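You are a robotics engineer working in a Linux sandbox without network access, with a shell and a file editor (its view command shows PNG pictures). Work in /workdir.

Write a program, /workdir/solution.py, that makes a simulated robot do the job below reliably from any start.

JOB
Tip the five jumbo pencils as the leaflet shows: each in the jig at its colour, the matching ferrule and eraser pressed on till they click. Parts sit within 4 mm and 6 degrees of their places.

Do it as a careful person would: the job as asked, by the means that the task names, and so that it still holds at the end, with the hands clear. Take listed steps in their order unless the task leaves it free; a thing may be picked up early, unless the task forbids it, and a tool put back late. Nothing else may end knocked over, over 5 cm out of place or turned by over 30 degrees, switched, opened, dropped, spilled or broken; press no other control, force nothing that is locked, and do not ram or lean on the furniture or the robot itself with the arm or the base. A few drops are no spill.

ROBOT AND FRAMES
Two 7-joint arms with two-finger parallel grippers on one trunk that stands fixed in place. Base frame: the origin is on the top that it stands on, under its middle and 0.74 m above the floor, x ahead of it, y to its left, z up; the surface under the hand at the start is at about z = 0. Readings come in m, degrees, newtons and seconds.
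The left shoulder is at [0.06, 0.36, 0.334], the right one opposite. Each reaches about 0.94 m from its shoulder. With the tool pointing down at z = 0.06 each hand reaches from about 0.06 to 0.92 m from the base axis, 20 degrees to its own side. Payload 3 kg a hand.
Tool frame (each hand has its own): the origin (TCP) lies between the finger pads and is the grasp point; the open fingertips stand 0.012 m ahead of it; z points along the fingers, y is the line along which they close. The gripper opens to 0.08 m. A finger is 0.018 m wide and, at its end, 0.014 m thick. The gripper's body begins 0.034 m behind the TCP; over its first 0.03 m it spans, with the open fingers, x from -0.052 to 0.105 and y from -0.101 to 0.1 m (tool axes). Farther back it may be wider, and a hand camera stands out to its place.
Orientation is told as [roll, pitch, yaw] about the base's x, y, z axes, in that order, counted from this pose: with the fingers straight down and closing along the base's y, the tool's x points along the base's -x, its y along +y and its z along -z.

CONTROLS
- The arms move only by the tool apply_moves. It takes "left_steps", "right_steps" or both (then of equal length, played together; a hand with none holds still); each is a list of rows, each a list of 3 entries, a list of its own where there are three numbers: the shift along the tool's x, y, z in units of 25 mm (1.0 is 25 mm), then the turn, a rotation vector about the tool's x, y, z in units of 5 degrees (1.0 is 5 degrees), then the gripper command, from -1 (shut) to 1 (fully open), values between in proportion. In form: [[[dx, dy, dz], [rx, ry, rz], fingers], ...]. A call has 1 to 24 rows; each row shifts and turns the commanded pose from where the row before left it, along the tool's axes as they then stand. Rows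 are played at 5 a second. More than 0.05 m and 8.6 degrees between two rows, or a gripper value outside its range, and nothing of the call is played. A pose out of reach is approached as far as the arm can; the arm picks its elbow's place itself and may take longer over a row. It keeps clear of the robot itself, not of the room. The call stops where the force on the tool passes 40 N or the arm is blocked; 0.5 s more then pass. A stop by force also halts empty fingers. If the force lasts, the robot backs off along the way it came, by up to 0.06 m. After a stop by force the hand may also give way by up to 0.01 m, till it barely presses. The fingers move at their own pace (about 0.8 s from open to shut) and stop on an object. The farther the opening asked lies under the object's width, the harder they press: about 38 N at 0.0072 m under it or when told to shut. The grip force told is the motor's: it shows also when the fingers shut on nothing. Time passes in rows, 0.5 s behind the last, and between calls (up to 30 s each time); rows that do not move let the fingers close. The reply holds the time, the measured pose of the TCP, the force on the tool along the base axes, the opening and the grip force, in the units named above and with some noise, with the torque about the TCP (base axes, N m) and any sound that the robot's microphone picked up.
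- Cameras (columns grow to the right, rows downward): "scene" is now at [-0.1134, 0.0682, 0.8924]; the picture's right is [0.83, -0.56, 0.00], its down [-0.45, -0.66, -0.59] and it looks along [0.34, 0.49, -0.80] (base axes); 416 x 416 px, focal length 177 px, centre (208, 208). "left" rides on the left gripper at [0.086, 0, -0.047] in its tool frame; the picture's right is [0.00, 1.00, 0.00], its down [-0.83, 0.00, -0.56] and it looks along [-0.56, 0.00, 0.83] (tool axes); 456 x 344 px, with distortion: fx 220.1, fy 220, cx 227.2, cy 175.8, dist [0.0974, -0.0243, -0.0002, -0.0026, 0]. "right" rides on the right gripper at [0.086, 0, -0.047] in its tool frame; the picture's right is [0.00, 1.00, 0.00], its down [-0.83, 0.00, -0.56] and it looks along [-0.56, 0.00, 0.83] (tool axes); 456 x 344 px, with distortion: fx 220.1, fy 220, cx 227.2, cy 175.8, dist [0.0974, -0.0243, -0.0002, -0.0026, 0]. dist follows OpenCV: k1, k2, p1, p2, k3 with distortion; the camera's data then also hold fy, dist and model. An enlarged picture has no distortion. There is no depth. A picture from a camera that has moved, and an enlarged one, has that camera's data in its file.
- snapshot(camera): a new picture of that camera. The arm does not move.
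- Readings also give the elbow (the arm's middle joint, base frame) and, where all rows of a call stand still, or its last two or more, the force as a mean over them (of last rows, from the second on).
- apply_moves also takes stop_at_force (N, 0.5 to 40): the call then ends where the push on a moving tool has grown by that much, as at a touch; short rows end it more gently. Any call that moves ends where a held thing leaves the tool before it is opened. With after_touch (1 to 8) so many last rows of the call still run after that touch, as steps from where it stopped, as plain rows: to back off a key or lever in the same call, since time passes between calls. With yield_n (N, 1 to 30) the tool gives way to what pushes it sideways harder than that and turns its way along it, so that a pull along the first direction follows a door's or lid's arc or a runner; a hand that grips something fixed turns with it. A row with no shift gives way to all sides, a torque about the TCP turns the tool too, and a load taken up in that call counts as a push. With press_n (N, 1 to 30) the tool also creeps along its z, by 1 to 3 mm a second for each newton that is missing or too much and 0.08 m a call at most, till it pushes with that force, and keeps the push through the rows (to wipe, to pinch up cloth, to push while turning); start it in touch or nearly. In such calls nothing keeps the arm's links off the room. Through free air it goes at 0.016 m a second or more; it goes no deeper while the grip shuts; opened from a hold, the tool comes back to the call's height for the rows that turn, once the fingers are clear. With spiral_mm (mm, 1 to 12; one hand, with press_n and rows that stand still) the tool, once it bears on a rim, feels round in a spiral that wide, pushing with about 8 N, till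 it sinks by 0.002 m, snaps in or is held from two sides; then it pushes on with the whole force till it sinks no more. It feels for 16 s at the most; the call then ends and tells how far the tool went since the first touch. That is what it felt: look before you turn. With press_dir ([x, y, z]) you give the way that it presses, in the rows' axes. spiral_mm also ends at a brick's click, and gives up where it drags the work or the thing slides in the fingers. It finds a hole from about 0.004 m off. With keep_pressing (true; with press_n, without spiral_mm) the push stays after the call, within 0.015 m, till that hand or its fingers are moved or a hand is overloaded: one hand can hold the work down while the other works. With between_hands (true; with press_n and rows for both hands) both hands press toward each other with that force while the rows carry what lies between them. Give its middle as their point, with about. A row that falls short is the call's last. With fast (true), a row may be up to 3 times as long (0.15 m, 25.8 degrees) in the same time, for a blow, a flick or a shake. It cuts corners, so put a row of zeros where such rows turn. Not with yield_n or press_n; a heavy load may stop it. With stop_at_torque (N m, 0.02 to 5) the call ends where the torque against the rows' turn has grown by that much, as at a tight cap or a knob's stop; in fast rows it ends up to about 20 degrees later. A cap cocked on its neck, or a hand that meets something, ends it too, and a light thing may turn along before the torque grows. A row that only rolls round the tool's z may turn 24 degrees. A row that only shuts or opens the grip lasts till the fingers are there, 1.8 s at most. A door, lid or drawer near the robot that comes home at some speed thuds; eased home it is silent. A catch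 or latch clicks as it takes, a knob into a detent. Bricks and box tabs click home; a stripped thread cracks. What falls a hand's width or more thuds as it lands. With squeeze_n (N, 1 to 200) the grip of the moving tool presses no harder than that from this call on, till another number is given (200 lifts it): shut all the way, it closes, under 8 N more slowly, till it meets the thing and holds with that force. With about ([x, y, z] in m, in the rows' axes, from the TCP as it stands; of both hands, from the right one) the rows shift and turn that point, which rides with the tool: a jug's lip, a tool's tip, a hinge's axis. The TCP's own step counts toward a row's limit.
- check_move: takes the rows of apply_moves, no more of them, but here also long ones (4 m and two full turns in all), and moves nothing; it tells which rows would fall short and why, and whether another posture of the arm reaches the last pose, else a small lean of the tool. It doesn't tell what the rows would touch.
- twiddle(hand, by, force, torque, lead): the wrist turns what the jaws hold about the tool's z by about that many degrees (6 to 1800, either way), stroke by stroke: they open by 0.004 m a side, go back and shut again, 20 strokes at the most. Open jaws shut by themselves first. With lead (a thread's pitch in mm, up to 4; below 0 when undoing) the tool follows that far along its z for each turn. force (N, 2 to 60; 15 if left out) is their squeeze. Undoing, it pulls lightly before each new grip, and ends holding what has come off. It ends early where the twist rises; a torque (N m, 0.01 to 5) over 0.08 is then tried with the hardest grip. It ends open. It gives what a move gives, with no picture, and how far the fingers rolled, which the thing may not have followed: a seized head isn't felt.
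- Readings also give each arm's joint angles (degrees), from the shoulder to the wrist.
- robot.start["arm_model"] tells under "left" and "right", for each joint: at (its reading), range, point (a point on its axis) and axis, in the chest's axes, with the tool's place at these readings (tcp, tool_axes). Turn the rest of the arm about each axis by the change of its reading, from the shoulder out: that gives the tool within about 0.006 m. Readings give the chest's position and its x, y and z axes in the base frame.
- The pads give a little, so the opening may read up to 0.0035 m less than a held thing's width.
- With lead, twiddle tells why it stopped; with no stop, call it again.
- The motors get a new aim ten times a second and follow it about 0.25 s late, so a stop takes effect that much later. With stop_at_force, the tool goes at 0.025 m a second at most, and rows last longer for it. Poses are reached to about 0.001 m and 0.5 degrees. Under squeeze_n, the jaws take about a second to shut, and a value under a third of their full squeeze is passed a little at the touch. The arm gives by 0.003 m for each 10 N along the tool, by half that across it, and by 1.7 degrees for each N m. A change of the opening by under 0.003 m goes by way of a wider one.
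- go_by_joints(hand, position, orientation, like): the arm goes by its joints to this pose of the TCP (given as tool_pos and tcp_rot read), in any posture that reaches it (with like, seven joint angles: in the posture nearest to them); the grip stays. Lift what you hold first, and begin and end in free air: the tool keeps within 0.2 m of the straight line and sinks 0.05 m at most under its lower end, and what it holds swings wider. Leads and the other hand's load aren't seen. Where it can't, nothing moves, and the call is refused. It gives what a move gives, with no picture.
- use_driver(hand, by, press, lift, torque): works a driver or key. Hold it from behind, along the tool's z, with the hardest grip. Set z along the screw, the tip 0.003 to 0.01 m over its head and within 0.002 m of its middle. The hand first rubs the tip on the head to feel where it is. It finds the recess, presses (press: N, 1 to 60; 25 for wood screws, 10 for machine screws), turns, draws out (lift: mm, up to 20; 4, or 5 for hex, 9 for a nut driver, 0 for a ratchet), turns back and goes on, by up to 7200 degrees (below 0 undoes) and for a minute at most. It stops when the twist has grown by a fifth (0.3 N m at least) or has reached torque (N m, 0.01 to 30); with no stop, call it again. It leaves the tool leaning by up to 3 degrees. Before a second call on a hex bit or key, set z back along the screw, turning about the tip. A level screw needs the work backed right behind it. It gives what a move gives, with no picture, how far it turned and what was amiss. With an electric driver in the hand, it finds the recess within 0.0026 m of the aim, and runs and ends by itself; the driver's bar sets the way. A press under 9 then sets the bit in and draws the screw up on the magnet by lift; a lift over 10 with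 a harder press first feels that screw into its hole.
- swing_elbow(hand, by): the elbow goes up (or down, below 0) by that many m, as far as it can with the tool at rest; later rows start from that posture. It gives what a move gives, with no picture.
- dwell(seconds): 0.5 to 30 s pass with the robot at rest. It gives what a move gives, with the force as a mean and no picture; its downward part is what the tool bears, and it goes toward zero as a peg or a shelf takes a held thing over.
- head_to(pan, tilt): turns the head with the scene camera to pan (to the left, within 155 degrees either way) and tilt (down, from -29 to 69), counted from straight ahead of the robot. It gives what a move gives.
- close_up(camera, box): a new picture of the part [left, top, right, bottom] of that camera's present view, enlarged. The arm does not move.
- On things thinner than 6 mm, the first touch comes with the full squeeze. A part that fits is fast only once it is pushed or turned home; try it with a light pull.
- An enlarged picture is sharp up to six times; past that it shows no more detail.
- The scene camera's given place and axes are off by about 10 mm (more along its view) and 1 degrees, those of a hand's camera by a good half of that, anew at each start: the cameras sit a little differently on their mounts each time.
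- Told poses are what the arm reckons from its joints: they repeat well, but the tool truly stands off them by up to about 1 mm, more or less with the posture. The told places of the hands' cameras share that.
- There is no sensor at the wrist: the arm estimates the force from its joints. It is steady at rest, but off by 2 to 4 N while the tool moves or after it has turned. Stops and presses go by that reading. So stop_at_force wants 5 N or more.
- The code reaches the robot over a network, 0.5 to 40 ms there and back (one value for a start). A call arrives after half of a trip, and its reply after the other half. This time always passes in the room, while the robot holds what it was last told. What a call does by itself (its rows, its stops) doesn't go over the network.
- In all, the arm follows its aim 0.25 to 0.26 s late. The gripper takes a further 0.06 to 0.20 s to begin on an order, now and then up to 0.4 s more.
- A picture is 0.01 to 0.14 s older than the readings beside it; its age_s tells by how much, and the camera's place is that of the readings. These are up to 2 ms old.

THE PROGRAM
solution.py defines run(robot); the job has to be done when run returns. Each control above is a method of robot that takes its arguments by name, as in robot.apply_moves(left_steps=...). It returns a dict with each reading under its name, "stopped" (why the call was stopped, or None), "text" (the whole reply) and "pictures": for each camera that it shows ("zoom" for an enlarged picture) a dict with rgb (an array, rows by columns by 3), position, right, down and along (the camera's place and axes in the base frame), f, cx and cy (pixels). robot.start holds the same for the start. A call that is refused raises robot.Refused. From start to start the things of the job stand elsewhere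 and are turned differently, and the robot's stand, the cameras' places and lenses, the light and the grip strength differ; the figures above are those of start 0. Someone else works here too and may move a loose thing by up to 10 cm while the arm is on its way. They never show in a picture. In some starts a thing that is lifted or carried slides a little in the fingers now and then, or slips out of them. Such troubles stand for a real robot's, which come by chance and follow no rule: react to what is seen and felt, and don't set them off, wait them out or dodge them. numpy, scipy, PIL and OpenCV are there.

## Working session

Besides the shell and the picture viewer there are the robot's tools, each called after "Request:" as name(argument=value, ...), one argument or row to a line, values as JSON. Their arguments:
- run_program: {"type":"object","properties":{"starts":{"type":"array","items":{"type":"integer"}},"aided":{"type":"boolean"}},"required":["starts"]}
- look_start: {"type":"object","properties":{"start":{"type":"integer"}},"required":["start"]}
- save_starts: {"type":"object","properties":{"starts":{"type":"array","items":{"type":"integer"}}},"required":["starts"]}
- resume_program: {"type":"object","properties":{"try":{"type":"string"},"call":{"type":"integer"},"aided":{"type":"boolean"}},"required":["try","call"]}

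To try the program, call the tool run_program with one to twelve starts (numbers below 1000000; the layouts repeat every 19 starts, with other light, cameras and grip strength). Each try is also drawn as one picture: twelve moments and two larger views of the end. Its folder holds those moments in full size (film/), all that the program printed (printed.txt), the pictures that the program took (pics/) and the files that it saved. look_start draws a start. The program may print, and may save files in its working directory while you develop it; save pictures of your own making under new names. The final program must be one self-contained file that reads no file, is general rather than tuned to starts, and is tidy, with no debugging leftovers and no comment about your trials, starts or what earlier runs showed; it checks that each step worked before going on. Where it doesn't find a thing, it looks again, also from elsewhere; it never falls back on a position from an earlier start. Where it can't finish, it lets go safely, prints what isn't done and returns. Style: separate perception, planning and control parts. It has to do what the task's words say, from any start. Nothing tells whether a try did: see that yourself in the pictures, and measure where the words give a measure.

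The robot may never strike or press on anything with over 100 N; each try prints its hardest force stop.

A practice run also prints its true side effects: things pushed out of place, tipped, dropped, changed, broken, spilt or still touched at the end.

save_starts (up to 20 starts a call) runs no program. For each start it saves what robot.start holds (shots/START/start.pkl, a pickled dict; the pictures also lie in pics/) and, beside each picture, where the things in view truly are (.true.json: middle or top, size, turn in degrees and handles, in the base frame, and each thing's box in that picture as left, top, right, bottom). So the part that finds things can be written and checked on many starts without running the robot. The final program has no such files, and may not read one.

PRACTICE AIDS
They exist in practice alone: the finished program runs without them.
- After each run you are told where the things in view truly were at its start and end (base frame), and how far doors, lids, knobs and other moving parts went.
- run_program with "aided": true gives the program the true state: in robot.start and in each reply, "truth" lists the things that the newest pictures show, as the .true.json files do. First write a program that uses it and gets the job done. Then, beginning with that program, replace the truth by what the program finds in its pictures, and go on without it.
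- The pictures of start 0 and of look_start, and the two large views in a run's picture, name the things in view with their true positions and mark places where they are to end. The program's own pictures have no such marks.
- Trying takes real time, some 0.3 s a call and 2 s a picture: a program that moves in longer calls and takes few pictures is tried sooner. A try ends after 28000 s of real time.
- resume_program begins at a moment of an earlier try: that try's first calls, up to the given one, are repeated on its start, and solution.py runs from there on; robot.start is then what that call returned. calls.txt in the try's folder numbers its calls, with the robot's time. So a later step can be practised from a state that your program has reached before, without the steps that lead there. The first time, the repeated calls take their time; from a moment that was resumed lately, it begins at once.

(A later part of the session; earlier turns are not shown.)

```bash
cd /workdir && cat src/2_views.py src/3_rods.py
```

```text
# ======================================================================================
# Perception: pictures, and what can be told from them
# ======================================================================================

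# First and last hue, and least saturation.
TINTS = {"red": (335, 14, 0.42), "wood": (14, 42, 0.3), "brass": (24, 68, 0.45),
         "yellow": (24, 68, 0.45), "green": (85, 175, 0.26), "blue": (195, 248, 0.28),
         "purple": (252, 325, 0.27)}


@dataclass
class Lens:
    """What has been learnt of a hand camera."""
    gains: np.ndarray = None               # undo its colour cast
    correction: Pose = Pose(np.zeros(3))   # how it sits on its mount
    level: float = 0.0                     # how much higher it is than its arm reckons


@dataclass(eq=False)
class View:
    """An undistorted picture of a hand camera."""
    rgb: np.ndarray
    f: float
    centre: np.ndarray
    told: Pose
    lens: Lens
    opening: float

    @property
    def pose(self):
        return (self.told @ self.lens.correction).shifted(UP * self.lens.level)

    @property
    def tool(self):
        return (self.told @ CAMERA_MOUNT.inverse()).shifted(UP * self.lens.level)

    @property
    def size(self):
        return self.rgb.shape[1::-1]

    def depth(self, points):
        return self.pose.inverse().apply(points)[..., 2]

    def project(self, points):
        local = self.pose.inverse().apply(points)
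        return self.centre + self.f * local[..., :2] / np.maximum(local[..., 2:], 1e-3)

    def shows(self, points):
        pixels = self.project(points)
        return ((pixels > 1) & (pixels < np.subtract(self.size, 2))).all(-1)

    def sees(self, points):
        """Which points are in the picture and not behind a finger."""
        column, row = self.project(points).round().clip(0, np.subtract(self.size, 1)).astype(int).T
        return self.shows(points) & self.unhidden[row, column]

    def on_level(self, pixels, height):
        """Where the rays through these pixels meet a level plane."""
        slopes = (np.asarray(pixels) - self.centre) / self.f
        rays = np.insert(slopes, 2, 1, axis=-1) @ self.pose.R.T
        return self.pose.p + rays * (height - self.pose.p[2]) / rays[..., 2:]

    def sample(self, image, grid):
        """An image of this view, read off at a two-dimensional grid of points."""
        pixels = np.float32(self.project(grid))
        return cv2.remap(np.float32(image), pixels, None, cv2.INTER_LINEAR,
                         borderMode=cv2.BORDER_REPLICATE)

    @cached_property
    def smooth(self):
        return cv2.GaussianBlur(np.float32(self.rgb * self.lens.gains / 255), (0, 0), 0.7)

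    @cached_property
    def brightness(self):
        return np.log(self.smooth.max(2) + 0.05)

    @cached_property
    def masks(self):
        """For each tint, the pixels that have it."""
        hue, saturation, value = cv2.split(cv2.cvtColor(self.smooth, cv2.COLOR_RGB2HSV))
        golden = hue + 50 * saturation > 72
        masks = {"yellow": golden, "wood": ~golden}
        for name, (first, last, least) in TINTS.items():
            mask = ((hue - first) % 360 < (last - first) % 360) & (saturation > least) \
                & (saturation * value > 0.06 * least) & masks.get(name, True)
            mask = cv2.medianBlur(np.uint8(mask), 3)
            masks[name] = cv2.morphologyEx(mask, cv2.MORPH_CLOSE, np.ones((5, 5))).astype(bool)
        return masks

    @cached_property
    def vivid(self):
        return np.any(list(self.masks.values()), axis=0)

    @cached_property
    def unhidden(self):
        """The pixels that the hand's own fingers do not cover."""
        free = np.ones(self.rgb.shape[:2], np.uint8)
        for side in (-1, 1):
            pixels = self.project(self.tool.apply(finger_points(self.opening) * (1, side, 1)))
            hull = cv2.convexHull(pixels.astype(np.int32))
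            cv2.fillConvexPoly(free, hull, 0)
            cv2.polylines(free, [hull], True, 0, 1 + int(0.4 * self.opening * self.f))
        return free.astype(bool)


def grey_balance(rgb):
    """Gains that turn the bench, which fills most of a wide picture, to neutral grey."""
    pixels = cv2.blur(rgb.astype(np.float32), (5, 5)).reshape(-1, 3) + 1
    return np.median(pixels[:, 1:2] / pixels, axis=0)


def stitch(wide, tiles, scale):
    """One large view from a wide picture and enlarged tiles of it, each with its own exposure."""
    rgb = cv2.resize(wide.rgb, None, fx=scale, fy=scale)
    whole = replace(wide, rgb=rgb, f=wide.f * scale, centre=(wide.centre + 0.5) * scale - 0.5)
    rough = rgb.copy()
    for tile in tiles:
        corners = np.float32([(0, 0), (1, 0), (1, 1), (0, 1)]) * np.float32(tile.size)
        placed = np.float32(whole.project(tile.on_level(corners, 0)))
        onto = cv2.getPerspectiveTransform(corners, placed)
        sharp = cv2.warpPerspective(tile.rgb, onto, whole.size)
        inside = cv2.warpPerspective(np.ones(tile.rgb.shape[:2]), onto, whole.size) > 0.999
        gain = np.median((rough[inside] + 1.0) / (sharp[inside] + 1.0))
        rgb[inside] = np.clip(sharp[inside] * gain + 0.5, 0, 255)
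    return whole


def contours(mask):
    found, _ = cv2.findContours(mask.astype(np.uint8), cv2.RETR_EXTERNAL, cv2.CHAIN_APPROX_NONE)
    return [outline[:, 0] for outline in found]


# --- The jig, which also serves to calibrate the cameras

def label_spots(view):
    """(colour, pixel) of each patch that has the size of a label on the jig's top."""
    for colour in COLOURS:
        for outline in contours(view.masks[colour]):
            if len(outline) < 40:
                continue
            edge = view.on_level(outline, JIG_SIZE[2])
            flat = np.float32(edge[:, :2] * 1000)
            sides, moments = np.sort(cv2.minAreaRect(flat)[1]), cv2.moments(flat)
            if view.shows(edge).all() and np.abs(sides / 1000 - LABEL_SIZE).max() < 0.003 \
                    and moments["m00"] > 0.85 * sides.prod():
                middle = np.array([moments["m10"], moments["m01"]]) / moments["m00"] / 1000
                yield colour, view.project(np.r_[middle, JIG_SIZE[2]])


def labels_of(view, spots, jig, tolerance):
    """The spots that lie where a jig at this pose has its labels."""
    return [(colour, pixel) for colour, pixel in spots if np.linalg.norm(
        view.on_level(pixel, JIG_SIZE[2]) - jig.apply(jig_point(colour, LABEL_OFFSET))) < tolerance]


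def find_jig(views):
    """The jig's rough pose, from the view that shows most of its row of labels; or None."""
    best, most = None, 3
    for view in views:
        spots = list(label_spots(view))
        for (first, a), (second, b) in itertools.combinations(spots, 2):
            if first == second:
                continue
            a, b = view.on_level([a, b], JIG_SIZE[2])
            axes = np.column_stack([np.cross(unit(a - b), UP), unit(a - b), UP])
            jig = Pose(a - axes @ jig_point(first, LABEL_OFFSET), axes)
            count = len(labels_of(view, spots, jig, 0.004))
            if count > most:
                best, most = jig, count
    return best


def pad_corner(view, side):
    """The outer corner of a dark finger pad: its place on the tool and its pixel."""
    corner = np.array(PAD_CORNER) + Y * view.opening / 2
    steps = np.linspace(-0.005, 0.005, 101)
    grid = (corner + steps[:, None, None] * UP + steps[None, :, None] * Y) * (1, side, 1)
    patch = cv2.GaussianBlur(view.sample(view.smooth.max(2), view.tool.apply(grid)), (0, 0), 1.5)
    row = np.gradient(patch[:, :30].mean(1)).argmax()
    column = np.gradient(patch[:20].mean(0))[:80].argmax()
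    return corner * (1, side, 1), view.project(view.tool.apply(grid[row, column]))


def calibrate(lens, jig_views, finger_views, rough_jig):
    """Correct a lens till its views agree on the jig's labels and on the hand's own fingers.

    Gives the jig's pose.
    """
    labels = [(view, jig_point(colour, LABEL_OFFSET), pixel) for view in jig_views
              for colour, pixel in labels_of(view, label_spots(view), rough_jig, 0.04)]
    if len({view for view, _, _ in labels}) < 4:
        raise Mishap("the jig's labels were seen too seldom to calibrate a camera")

    def adopt(values):
        lens.correction = Pose(values[:3], Rotation.from_rotvec(values[3:6]).as_matrix())
        lens.level = values[6]
        return rough_jig @ Pose(np.r_[values[7:9], 0], turn(UP, np.degrees(values[9])))

    def miss(view, point, pixel):
        return (view.project(point) - pixel) * view.depth(point) / view.f

    def errors(values, corners):
        jig = adopt(values)
        misses = [miss(view, jig.apply(point), pixel) for view, point, pixel in labels] \
            + [3 * miss(view, view.tool.apply(point), pixel) for view, point, pixel in corners]
        return np.r_[np.ravel(misses) / 0.0003, values[:3] / 0.015, values[6] / 0.001]

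    rough = least_squares(errors, np.zeros(10), x_scale=0.01, loss="soft_l1", args=([],))
    corners = [(view, *pad_corner(view, side)) for view in finger_views for side in (-1, 1)]
    fine = least_squares(errors, rough.x, x_scale=0.01, loss="soft_l1", args=(corners,))
    if np.median(np.abs(fine.fun)) > 2:
        raise Mishap("the views of the jig do not agree")
    return adopt(fine.x)


# --- The parts, found by laying their outlines over the pictures

@dataclass(frozen=True)
class Leeway:
    """How far a part may be from a guess: shifted, turned about its x, and tipped about its y."""
    across: float
    up: float
    swing: float
    tip: float


STANDING = Leeway(0.01, 0.001, 0.1, 0.1)
LEANING = Leeway(0.01, 0.001, 1.5, 1.5)
LYING = Leeway(0.01, 0.002, 40, 3)
SEATED = Leeway(0.003, 0.002, 0.3, 0.3)
HELD = Leeway(0.0015, 0.003, 0.3, 3)


@dataclass
class Sighting:
    kind: Kind
    pose: Pose
    match: float   # the share of its outline that the pictures bear out

    @property
    def middle(self):
        return self.pose.apply(UP * self.kind.length / 2)


@dataclass
class Edge:
    """The outline of a patch in one view, and how far outside it the picture has its edge."""
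    view: View
    patch: Patch
    points: np.ndarray
    normals: np.ndarray
    offsets: np.ndarray

    def shifts(self, pose, others):
        """How far the outline moves outward from one pose of the rod to each of the others."""
        points = np.array([each.apply(self.points) for each in (pose, *others)])
        pixels = self.view.project(points)
        outward = ((pixels[1:] - pixels[0]) * self.normals).sum(2)
        return (outward * self.view.depth(points[0]) / self.view.f).T


def credible(sightings):
    """Those that the pictures bear out well enough, the best first."""
    return sorted((s for s in sightings if s.match > 0.4), key=lambda s: -s.match)


def outline_points(view, patch, pose, span):
    """Points along a patch's outline in a view (in the rod's frame), and the outline's normals."""
    around = turn(UP, np.arange(0, 360, 10)) @ X
    rims = np.vstack([around * radius + UP * height for height, radius in patch.circles])
    pixels = view.project(pose.apply(rims))
    hull = cv2.convexHull(np.float32(pixels), returnPoints=False)[:, 0]
    hull = np.r_[hull, hull[0]]
    sides = np.diff(pixels[hull], axis=0)
    way = np.r_[0, np.cumsum(np.linalg.norm(sides, axis=1))]
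    marks = np.arange(0.1, way[-1], 0.001 * view.f / view.depth(pose.apply(rims)).mean())
    points = np.column_stack([np.interp(marks, way, values) for values in rims[hull].T])
    along = sides[np.searchsorted(way, marks) - 1]
    wanted = (span[0] <= points[:, 2]) & (points[:, 2] <= min(span[1], patch.shown_below)) \
        & view.sees(pose.apply(points))
    return points[wanted], unit(along[wanted, ::-1] * (1, -1))


def edge_offsets(view, colour, points, normals, reach):
    """How far beyond each outline point its colour ends; NaN if that is not within reach."""
    steps = np.arange(-reach, reach, 0.0001)
    per_metre = normals * (view.f / view.depth(points))[:, None]
    probes = np.float32(view.project(points)[:, None] + steps[:, None] * per_metre[:, None])
    inside = cv2.remap(view.masks[colour].view(np.uint8), probes, None, cv2.INTER_NEAREST)
    last = np.cumsum(inside - 0.2, axis=1).argmax(1)
    shades = np.sqrt(cv2.remap(view.smooth, probes, None, cv2.INTER_CUBIC).clip(0) + 0.05)
    change = np.linalg.norm(np.gradient(cv2.blur(shades, (3, 1)), axis=1), axis=2)
    sharpest = (change * np.exp(-((steps - steps[last, None] - 0.0003) / 0.0015) ** 4)).argmax(1)
    return np.where((last > 0) & (last < len(steps) - 1), steps[sharpest], np.nan)


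def find_edges(views, kind, colour, pose, span, reach):
    for view, patch in itertools.product(views, kind.patches):
        ends = pose.apply(np.outer((0, kind.length), UP))
        if view.depth(ends).min() > 0.02 and view.shows(np.linspace(*ends, 5)).any():
            points, normals = outline_points(view, patch, pose, span)
            if len(points):
                yield Edge(view, patch, points, normals, edge_offsets(
                    view, patch.tints.get(colour, colour), pose.apply(points), normals, reach))


def robust_step(slopes, offsets, values):
    """The change of values, each expected within one of zero, that best explains the offsets."""
    slopes, offsets = slopes[np.isfinite(offsets)] / 0.001, offsets[np.isfinite(offsets)] / 0.001
    weights = np.ones(len(offsets))
    for _ in range(10):
        step = np.linalg.solve(slopes.T * weights @ slopes + np.eye(len(values)),
                               slopes.T * weights @ offsets - values)
        weights = (1 + (3 * (slopes @ step - offsets)) ** 2) ** -0.7
    return step


def fit_rod(views, kind, colour, guess, leeway, span=(-1, 1), reach=0.006):
    """Move a part's outline from a guess onto the pictures; span limits the length that counts."""
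    pivot = UP * min(kind.bare + 0.01, kind.length / 2 if leeway.swing > 5 else 1)
    scale = np.array([leeway.across, leeway.across, leeway.up, leeway.swing, leeway.tip])

    def pose_at(values):
        change = values * scale
        axes = guess.R @ Rotation.from_rotvec([*change[3:], 0], degrees=True).as_matrix()
        return Pose(guess.apply(pivot) + change[:3] - axes @ pivot, axes)

    best = np.zeros(5)
    for share in (1, 0.8, 0.6, 0.4):
        pose = pose_at(best)
        edges = list(find_edges(views, kind, colour, pose, span, max(reach * share, 0.003)))
        if not edges:
            return Sighting(kind, guess, 0.0)
        nudged = [pose_at(best + nudge) for nudge in 0.01 * np.eye(5)]
        slopes = np.vstack([edge.shifts(pose, nudged) / 0.01 for edge in edges])
        swells = np.repeat(np.diag([edge.patch.swell for edge in edges]),
                           [len(edge.points) for edge in edges], axis=0)
        offsets = np.concatenate([edge.offsets for edge in edges])
        step = robust_step(np.c_[slopes, swells], offsets, np.pad(best, (0, len(edges))))
        best = best + step[:5]
    misses = np.nan_to_num(slopes @ step[:5] - offsets, nan=1.0)
    return Sighting(kind, pose_at(best), np.exp(-(misses / 0.0012) ** 2).mean())


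def identify(views, colour, spot, ground, kinds=(FERRULE, ERASER)):
    """The best reading of a small patch of colour as each of these kinds, standing or lying."""
    foot = np.r_[spot[:2], ground]
    standing = replace(STANDING, up=0.004) if ground else STANDING
    for kind in kinds:
        tries = [fit_rod(views, kind, colour, Pose(foot), standing)]
        for axis in turn(UP, [0, 45, 90, 135]) @ X:
            guess = Pose(foot + UP * kind.radius - axis * kind.length / 2, axes_along(axis))
            tries.append(fit_rod(views, kind, colour, guess, LYING))
        yield max(tries, key=lambda sighting: sighting.match)
```

```bash
cd /workdir && cat src/4_bench.py src/5_motion.py
```

```text
# --- The whole bench, from a row of views from above

class TopView:
    """Maps of the bench: what the views agree on at a given height."""

    CELL = 0.002

    def __init__(self, views):
        self.views = views
        across = [view.pose.p[1] for view in views]
        self._corner = np.array([-0.08, min(across) - 0.3])
        self._shape = (420, int((max(across) - min(across) + 0.55) / self.CELL))

    def point(self, cells, height=0.0):
        return np.insert(self._corner + np.multiply(cells, self.CELL), 2, height, axis=-1)

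    def _layer(self, view, image, height):
        pixels = np.float32([(0, 0), (1, 0), (1, 1), (0, 1)]) * np.float32(view.size)
        cells = (view.on_level(pixels, height)[:, :2] - self._corner) / self.CELL
        onto = cv2.getPerspectiveTransform(pixels, np.float32(cells[:, ::-1]))
        return cv2.warpPerspective(cv2.blur(np.float32(image), (3, 3)), onto, self._shape[::-1])

    def votes(self, mask_of, height):
        """The share of the views that have each cell within their mask."""
        votes = sum(self._layer(v, mask_of(v) & v.unhidden, height) for v in self.views)
        return votes / np.maximum(sum(self._layer(v, v.unhidden, height) for v in self.views), 1.3)

    def edges(self, image_of, height):
        """Which way an image rises across its edges, in x and in y, and where it was seen at all."""
        total, count = 0.0, 0.0
        for view in self.views:
            seen = cv2.erode(self._layer(view, view.unhidden, height), np.ones((7, 7))) > 0.99
            layer = cv2.GaussianBlur(self._layer(view, image_of(view), height), (0, 0), 1.2)
            slope = np.array(np.gradient(layer))
            total, count = total + seen * slope / (np.hypot(*slope) + 0.04), count + seen
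        return np.float32([*total / np.maximum(count, 1), count > 0])

    def peaks(self, score, least, apart):
        """The cells where a score is highest, best first."""
        score = score.copy()
        while score.max() > least:
            cell = np.unravel_index(score.argmax(), score.shape)
            cv2.circle(score, (int(cell[1]), int(cell[0])), int(apart / self.CELL), 0, -1)
            yield cell

    def outlines(self, edges, corners, yaws, least):
        """Poses at which a chain of corners (anticlockwise round the bright side) lies on edges."""
        reach = int(np.linalg.norm(corners, axis=1).max() / self.CELL) + 2
        best, best_yaw = np.zeros((2, *self._shape), np.float32)
        for yaw in yaws:
            chain = np.array(corners) @ turn(UP, yaw)[:2, :2].T / self.CELL + reach
            kernel = np.zeros((2 * reach + 1, 2 * reach + 1, 3), np.float32)
            for a, b in zip(chain, chain[1:]):
                rows, columns = np.linspace(a, b, int(np.linalg.norm(b - a))).round().astype(int).T
                np.add.at(kernel, (rows, columns), np.r_[unit(b - a)[::-1] * (-1, 1), -0.2])
            kernel /= np.linalg.norm(kernel, axis=2).sum()
            score = sum(cv2.filter2D(edges[i], -1, kernel[..., i], borderType=cv2.BORDER_CONSTANT)
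                        for i in range(3))
            best_yaw[score > best], best = yaw, np.maximum(score, best)
        return [Pose(self.point(cell), turn(UP, best_yaw[cell]))
                for cell in self.peaks(best, least, 0.35)]

    def cover(self, solids, margin):
        """The cells over which any of these solids stands."""
        covered = np.zeros(self._shape, np.uint8)
        signs = np.array(list(itertools.product((-1, 1), repeat=3)))
        for solid in solids:
            corners = solid.pose.apply(signs * np.add(solid.half, solid.radius + margin))
            cells = (corners[:, :2] - self._corner)[:, ::-1] / self.CELL
            cv2.fillConvexPoly(covered, cv2.convexHull(cells.round().astype(np.int32)), 1)
        return covered.astype(bool)


def brightness(view):
    return view.brightness


def find_leaflets(top):
    """The tent cards, by the long straight edge on which their front stands."""
    depth, width, _ = LEAFLET_SIZE
    fronts = top.outlines(top.edges(brightness, 0.0), [(0, width / 2), (0, -width / 2)],
                          np.arange(-40, 40.1, 1.0), 0.15)
    return [solid for front in fronts if front.p[0] > 0.2
            for solid in leaflet_solids(front @ Pose(X * depth / 2))]


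def find_trays(top):
    """The wooden pencil block and the pale tip board."""
    trays = []
    for size, image_of in ((BLOCK_SIZE, lambda view: view.masks["wood"]), (BOARD_SIZE, brightness)):
        corners = np.array([(1, 1), (-1, 1), (-1, -1), (1, -1), (1, 1)]) * size[:2] / 2
        found = top.outlines(top.edges(image_of, size[2]), corners, np.arange(0, 180, 2), 0.1)
        trays += [Solid.slab(foot, size, 0.0015) for foot in found[:1]]
    return trays


def low_votes(top, colour):
    """Where the colour is on the bench or on one of the low things on it."""
    return np.max([top.votes(lambda view: view.masks[colour], height)
                   for height in (0.008, 0.018, 0.03, 0.042)], axis=0)


def standing_out(votes):
    """Keeps the patches that are no larger than a part."""
    return cv2.blur(votes, (5, 5)) - 1.5 * cv2.blur(votes, (21, 21))


def find_in_seat(views, bench, part):
    """The pose of a part if the views show it in its seat, with nothing on it; or None."""
    seated = replace(part, pose=bench.seat(part))
    seen = fit_rod(views, part.kind, part.colour, seated.pose, SEATED, seated.span)
    near = np.linalg.norm(seen.middle - seated.middle) < 0.004
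    return seen.pose if near and credible([seen]) else None


def find_pencil(top, colour, bench, taken):
    """The pose of a pencil: in the block, standing elsewhere, or lying; or None."""
    votes = np.mean([top.votes(lambda view: view.masks[colour], height)
                     for height in np.linspace(0.045, 0.125, 6)], axis=0)
    peaks = itertools.islice(top.peaks(standing_out(votes * ~taken), 0.12, 0.02), 3)
    tries = [fit_rod(top.views, PENCIL, colour, Pose(np.r_[spot[:2], BLOCK_FLOOR]),
                     Leeway(0.01, 0.003, 0.5, 0.5), span=(0.09, 1))
             for spot in [*map(top.point, peaks), *bench.block_holes()]]
    for patch in contours(low_votes(top, colour) * ~taken > 0.55):
        if 0.07 < max(cv2.minAreaRect(patch)[1]) * top.CELL < 0.17:
            line = cv2.fitLine(np.float32(patch[:, ::-1]), cv2.DIST_L2, 0, 0.01, 0.01)[:, 0]
            for axis in np.outer((1, -1), np.r_[line[:2], 0]):
                guess = Pose(top.point(line[2:], 0.012) - axis * 0.065, axes_along(axis))
                tries.append(fit_rod(top.views, PENCIL, colour, guess, Leeway(0.02, 0.02, 10, 15),
                                     reach=0.012))
    return next((sighting.pose for sighting in credible(tries)), None)


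def find_tips(top, colour, bench, taken):
    """The poses of the loose ferrule and eraser of a colour, by kind; no two at the same spot."""
    score = standing_out(low_votes(top, colour) * ~taken)
    spots = [top.point(cell) for cell in itertools.islice(top.peaks(score, 0.25, 0.012), 5)]
    tries = [sighting for spot in spots
             for sighting in identify(top.views, colour, spot, bench.ground(spot))]
    chosen = []
    for sighting in credible(tries):
        if not any(sighting.kind is other.kind
                   or np.linalg.norm(sighting.middle - other.middle) < 0.009 for other in chosen):
            chosen.append(sighting)
    return {sighting.kind: sighting.pose for sighting in chosen}


def find_clutter(top, taken):
    """Boxes round the coloured things that do not belong to the job.

    A thing reaches as high as the views agree on edges above it.
    """
    votes = np.maximum(*(top.votes(lambda view: view.vivid, height) for height in (0.01, 0.02)))
    ground = cv2.morphologyEx(np.uint8((votes > 0.6) & ~taken), cv2.MORPH_OPEN, np.ones((4, 4)))
    ground = cv2.morphologyEx(ground, cv2.MORPH_CLOSE, np.ones((13, 13)))
    heights = np.arange(0.01, 0.15, 0.006)
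    layers = np.array([np.hypot(*top.edges(brightness, height)[:2]) for height in heights])
    boxes = []
    for patch in contours(ground):
        (column, row), sides, angle = cv2.minAreaRect(patch)
        foot = Pose(top.point((row, column)), turn(UP, -angle))
        size = np.array([sides[1], sides[0], 0]) * top.CELL
        agreement = np.sort(layers[:, top.cover([Solid.slab(foot, size)], 0.004)])[:, -12]
        height = heights[agreement > 0.87 * agreement.max()].max(initial=0.035) + 0.004
        boxes.append(Solid.slab(foot, size + UP * height, 0.003))
    return boxes


def read_bench(views, bench):
    """Bring all that is known of the bench up to date; gives the parts seen in their seats."""
    if len(views) < 3:
        raise Mishap("too little of the bench was seen")
    top = TopView(views)
    bench.leaflets = find_leaflets(top) or bench.leaflets
    bench.trays = find_trays(top)
    seated = {}
    for part in bench.parts:
        if pose := find_in_seat(views, bench, part):
            seated |= {under: bench.seat(under) for under in bench.stack(part)} | {part: pose}
    taken = top.cover(bench.leaflets, -0.008)
    pencils = [bench.part(PENCIL, colour) for colour in COLOURS]
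    for pencil in pencils:
        pencil.fitted = pencil in seated or bench.part(FERRULE, pencil.colour).fitted
        pencil.pose = bench.seat(pencil) if pencil.fitted \
            else find_pencil(top, pencil.colour, bench, taken)
    labels = Solid(bench.jig @ Pose(jig_point("green", LABEL_OFFSET)), (0.006, JIG_SIZE[1] / 2, 0))
    taken |= top.cover([pencil.solid() for pencil in pencils if pencil.pose] + [labels], 0.001)
    for colour in COLOURS:
        tips = [bench.part(kind, colour) for kind in (FERRULE, ERASER)]
        found = {} if tips[-1] in seated else find_tips(top, colour, bench, taken)
        for tip in tips:
            tip.fitted &= tip in seated or tip.kind not in found
            if not tip.fitted:
                tip.note(seated.get(tip) or found.get(tip.kind))
    known = MAST + bench.jig_solids() + bench.leaflets + bench.trays + bench.part_solids()
    bench.clutter = find_clutter(top, top.cover(known, 0.008))
    return set(seated)


# ======================================================================================
# Planning: where the arms may go, and how a part is gripped
# ======================================================================================

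TRAVEL_HEIGHT = 0.19    # what the hand and its load clear on their way, if they can
PLUMB_RISE = 0.03       # the hand stops this far over its goal for a look, then goes straight down
HAND_GAP = 0.0008
ARM_GAPS = (0.012, 0.015, 0.02, 0.02)   # limb to things, hand to limb, wrist to trunk, arm to arm
TRAVEL_GAPS = (0.012, 0.02, 0.015, 0.02, 0.045)   # the hand's gap and the arm's, on longer ways
PARKED = np.array([-40.0, -45.0, 0.0, 140.0, 0.0, 85.0, 0.0])


class Obstacles:
    """Solids, stacked for quick distance queries."""

    def __init__(self, solids):
        self._middle = np.array([s.pose.p for s in solids])[:, None]
        self._axes = np.array([s.pose.R for s in solids])
        self._half = np.array([s.half for s in solids], float)[:, None]
        self._radius = np.array([s.radius for s in solids])[:, None]

    def _distances(self, points, which=slice(None)):
        local = (points - self._middle[which]) @ self._axes[which]
        return rounded_box_distance(local, self._half[which], self._radius[which])

    def gaps(self, points, margins=0.0, reach=0.03):
        """The least gap between the points and each solid that may be within reach of them."""
        centre = points.mean(0, keepdims=True)
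        spread = np.max(np.linalg.norm(points - centre, axis=1) + margins)
        near = self._distances(centre)[:, 0] < spread + reach
        return (self._distances(points, near) - margins).min(1)


class Room:
    """The free space of one arm, with its fingers at some opening and perhaps a load."""

    def __init__(self, model, solids, other_arm, opening, load=None, shunned=()):
        self.model = model
        self._obstacles = Obstacles(solids)
        self._other_arm = other_arm
        self._shunned = shunned   # tool poses that have been tried in vain
        self._points, self._margins = hand_points(round(opening, 3))
        if load is not None:
            heights = np.linspace(0.007, load.part.kind.length - 0.007, 14)
            self._points = np.vstack([self._points, load.grip.apply(np.outer(heights, UP))])
            self._margins = np.r_[self._margins, np.full(len(heights), 0.007)]

    def lowest(self, tool):
        return (tool.apply(self._points)[:, 2] - self._margins).min()

    def hand_gaps(self, tool):
        return self._obstacles.gaps(tool.apply(self._points), self._margins)

    def hand_gap(self, tool):
        return self.hand_gaps(tool).min(initial=self.lowest(tool))

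    def crowding(self, tool):
        """A cost that grows as things come close to the hand; infinite if they would touch."""
        gaps = self.hand_gaps(tool)
        if gaps.min(initial=self.lowest(tool)) < HAND_GAP:
            return np.inf
        tight, near = (np.sum(np.maximum(0, 1 - gaps / reach) ** 2) for reach in (0.008, 0.03))
        repeats = sum(np.linalg.norm(tool.p - old.p) < 0.02 and np.linalg.norm(tool.R - old.R) < 0.8
                      for old in self._shunned)
        return 4 * tight + near + 2 * repeats

    def arm_gaps(self, joints):
        """The gaps that a posture leaves, in the order of ARM_GAPS."""
        centres, radii = self.model.balls(joints)
        hand = self.model.tool(joints).apply(self._points[::2]), self._margins[::2]
        trunk, wrist = self.model.TRUNK, self.model.WRIST
        limb = centres[trunk.stop:], radii[trunk.stop:]
        return np.array([
            self._obstacles.gaps(*limb).min(initial=(limb[0][:, 2] - limb[1]).min()),
            _ball_gap(hand, (centres[:wrist.start], radii[:wrist.start])),
            _ball_gap((centres[wrist], radii[wrist]), (centres[trunk], radii[trunk])),
            min(_ball_gap(hand, self._other_arm), _ball_gap(limb, self._other_arm))])

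    def posture(self, tool, near=None):
        """A clear posture for a tool pose: an easy one, or one that follows on from `near`."""
        if self.hand_gap(tool) < HAND_GAP:
            return None
        options = self.model.postures(tool, margin=6.0 if near is None else 3.0)
        cost = self.strain(options)
        if near is not None:
            change = joint_distance(options, near)
            options, cost = options[change < 35], (cost + change / 10)[change < 35]
        return next((joints for joints in options[np.argsort(cost)[:24:2]]
                     if (self.arm_gaps(joints) > ARM_GAPS).all()), None)

    def strain(self, joints):
        """How awkward a posture is: twisted, stretched, across the trunk, or near its limits."""
        cramped = np.maximum(0, 1 - self.model.slack(joints) / 25) ** 2
        twisted = (joints[..., 2] / 70) ** 2 + (joints[..., 4] / 90) ** 2
        far = np.maximum(0, joints[..., 0] - 45) ** 2 + np.maximum(0, 100 - joints[..., 3]) ** 2
        return 3 * cramped.sum(-1) + twisted + far / 25 ** 2

    def unease(self, joints):
        """The strain of a posture, and a cost for coming near the other arm."""
        return self.strain(joints) + 100 * max(0, TRAVEL_GAPS[-1] - self.arm_gaps(joints)[-1])

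    def lookouts(self, tool, joints):
        """Poses left and right of a tool pose, from which the camera sees what is under it."""
        across = tool.R[:, 1]
        back = 0.03 * max(0, unit(tool.R @ CAMERA_MOUNT.p)[2]) * np.cross(across, UP)
        for share in (1, 0.6, 0.3) if self.lowest(tool) > 0.1 else ():
            tools = [tool.shifted(share * (back + across * aside))
                     for aside in np.linspace(-0.025, 0.025, 5)]
            if all(self.hand_gap(each) > 0.005 and self.posture(each, joints) is not None
                   for each in tools):
                return tools[::4]
        return [tool]

    def climb(self, joints, height, drift):
        """The posture after the tool has risen as much of that height as it can, and the rise."""
        start, risen = self.model.tool(joints), 0.0
        for rise in np.linspace(PLUMB_RISE, height, 2 + int(height / 0.025)):
            higher = self.posture(raised(start, rise, drift), near=joints)
            if higher is None:
                break
            joints, risen = higher, rise
        return joints, risen

    def route(self, start, goal):
        """Postures that lead from start to goal on straight lines in joint space."""
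        def gaps_at(joints):
            return np.r_[self.hand_gap(self.model.tool(joints)), self.arm_gaps(joints)]

        def is_free(joints):
            wanted = [gaps + 0.0005 * joint_distance(joints, end) for end, gaps in ends]
            return self.model.tool(joints).R[2, 2] < 0.1 \
                and (gaps_at(joints) > np.min([TRAVEL_GAPS, *wanted], axis=0)).all()

        ends = [(joints, gaps_at(joints) - 0.002) for joints in (start, goal)]
        for stops in self._detours(start, goal):
            legs = list(zip([start] + stops, stops + [goal]))
            if all(map(is_free, itertools.chain(stops, *(_samples(a, b) for a, b in legs)))):
                return [stop for a, b in legs
                        for stop in np.linspace(a, b, 2 + int(joint_distance(a, b) / 45))[1:]]
        raise Mishap("no free way for the arm")

    def _detours(self, start, goal):
        yield []
        for rise in (0.06, 0.12, 0.2):
            higher = [self.posture(self.model.tool(q).shifted(UP * rise)) for q in (start, goal)]
            higher = [q for q in higher if q is not None]
            yield from ([q] for q in higher)
            yield higher
        chance = np.random.default_rng(0)
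        low, high = (self.model.limits + (10, -10)).T
        for spread in np.linspace(8, 45, 400):
            for around in ([(start + goal) / 2], [start, goal]):
                yield [np.clip(q + chance.normal(0, spread, 7), low, high) for q in around]


def _samples(start, goal):
    """Postures between two others, spread out at first and then filling in."""
    samples = np.linspace(start, goal, 3 + int(joint_distance(start, goal) / 1.5))[1:-1]
    return itertools.chain(*(samples[first::4] for first in (3, 1, 2, 0)))


def _ball_gap(some, others):
    return (cdist(some[0], others[0]) - some[1][:, None] - others[1]).min()


def joint_distance(a, b):
    """The largest change of a joint, counting less for those that move the hand less."""
    return (np.abs(a - b) * (1, 1, 1, 1, 0.6, 0.6, 0.4)).max(-1)


def raised(tool, rise, drift):
    """A tool pose on the way up: plumb at first, then drifting sideways as it rises."""
    return tool.shifted(UP * rise + drift * max(0, rise - PLUMB_RISE))


def viewpoint(target, yaw, pitch, distance):
    """The tool pose from which the hand camera looks straight at a point."""
    axes = tool_axes(yaw, pitch)
    return Pose(target - axes @ CAMERA_MOUNT.apply(UP * distance), axes)


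def station(ahead, across):
    """The tool pose from which the hand camera looks down on the bench from high up."""
    return viewpoint(np.array([ahead, across, 0]), 0, 34, 0.43)


def calibration_postures(room, target, count=9):
    """Postures from which the camera sees a point in ways that differ as much as possible."""
    tools = [viewpoint(target, yaw, pitch, distance) for distance in (0.27, 0.35, 0.43)
             for yaw in range(-180, 180, 30) for pitch in (0, 20, 40, 55)]
    options = [(tool, room.posture(tool)) for tool in tools if room.hand_gap(tool) > 0.02]
    options = [(tool, q) for tool, q in options if q is not None and room.strain(q) < 1.5]
    chosen = options[:1]
    while len(chosen) < min(count, len(options)):
        chosen.append(max(options, key=lambda option: min(
            np.linalg.norm(option[0].R - tool.R) for tool, _ in chosen)))
    return sorted((q for _, q in chosen), key=lambda q: q[-1])
```

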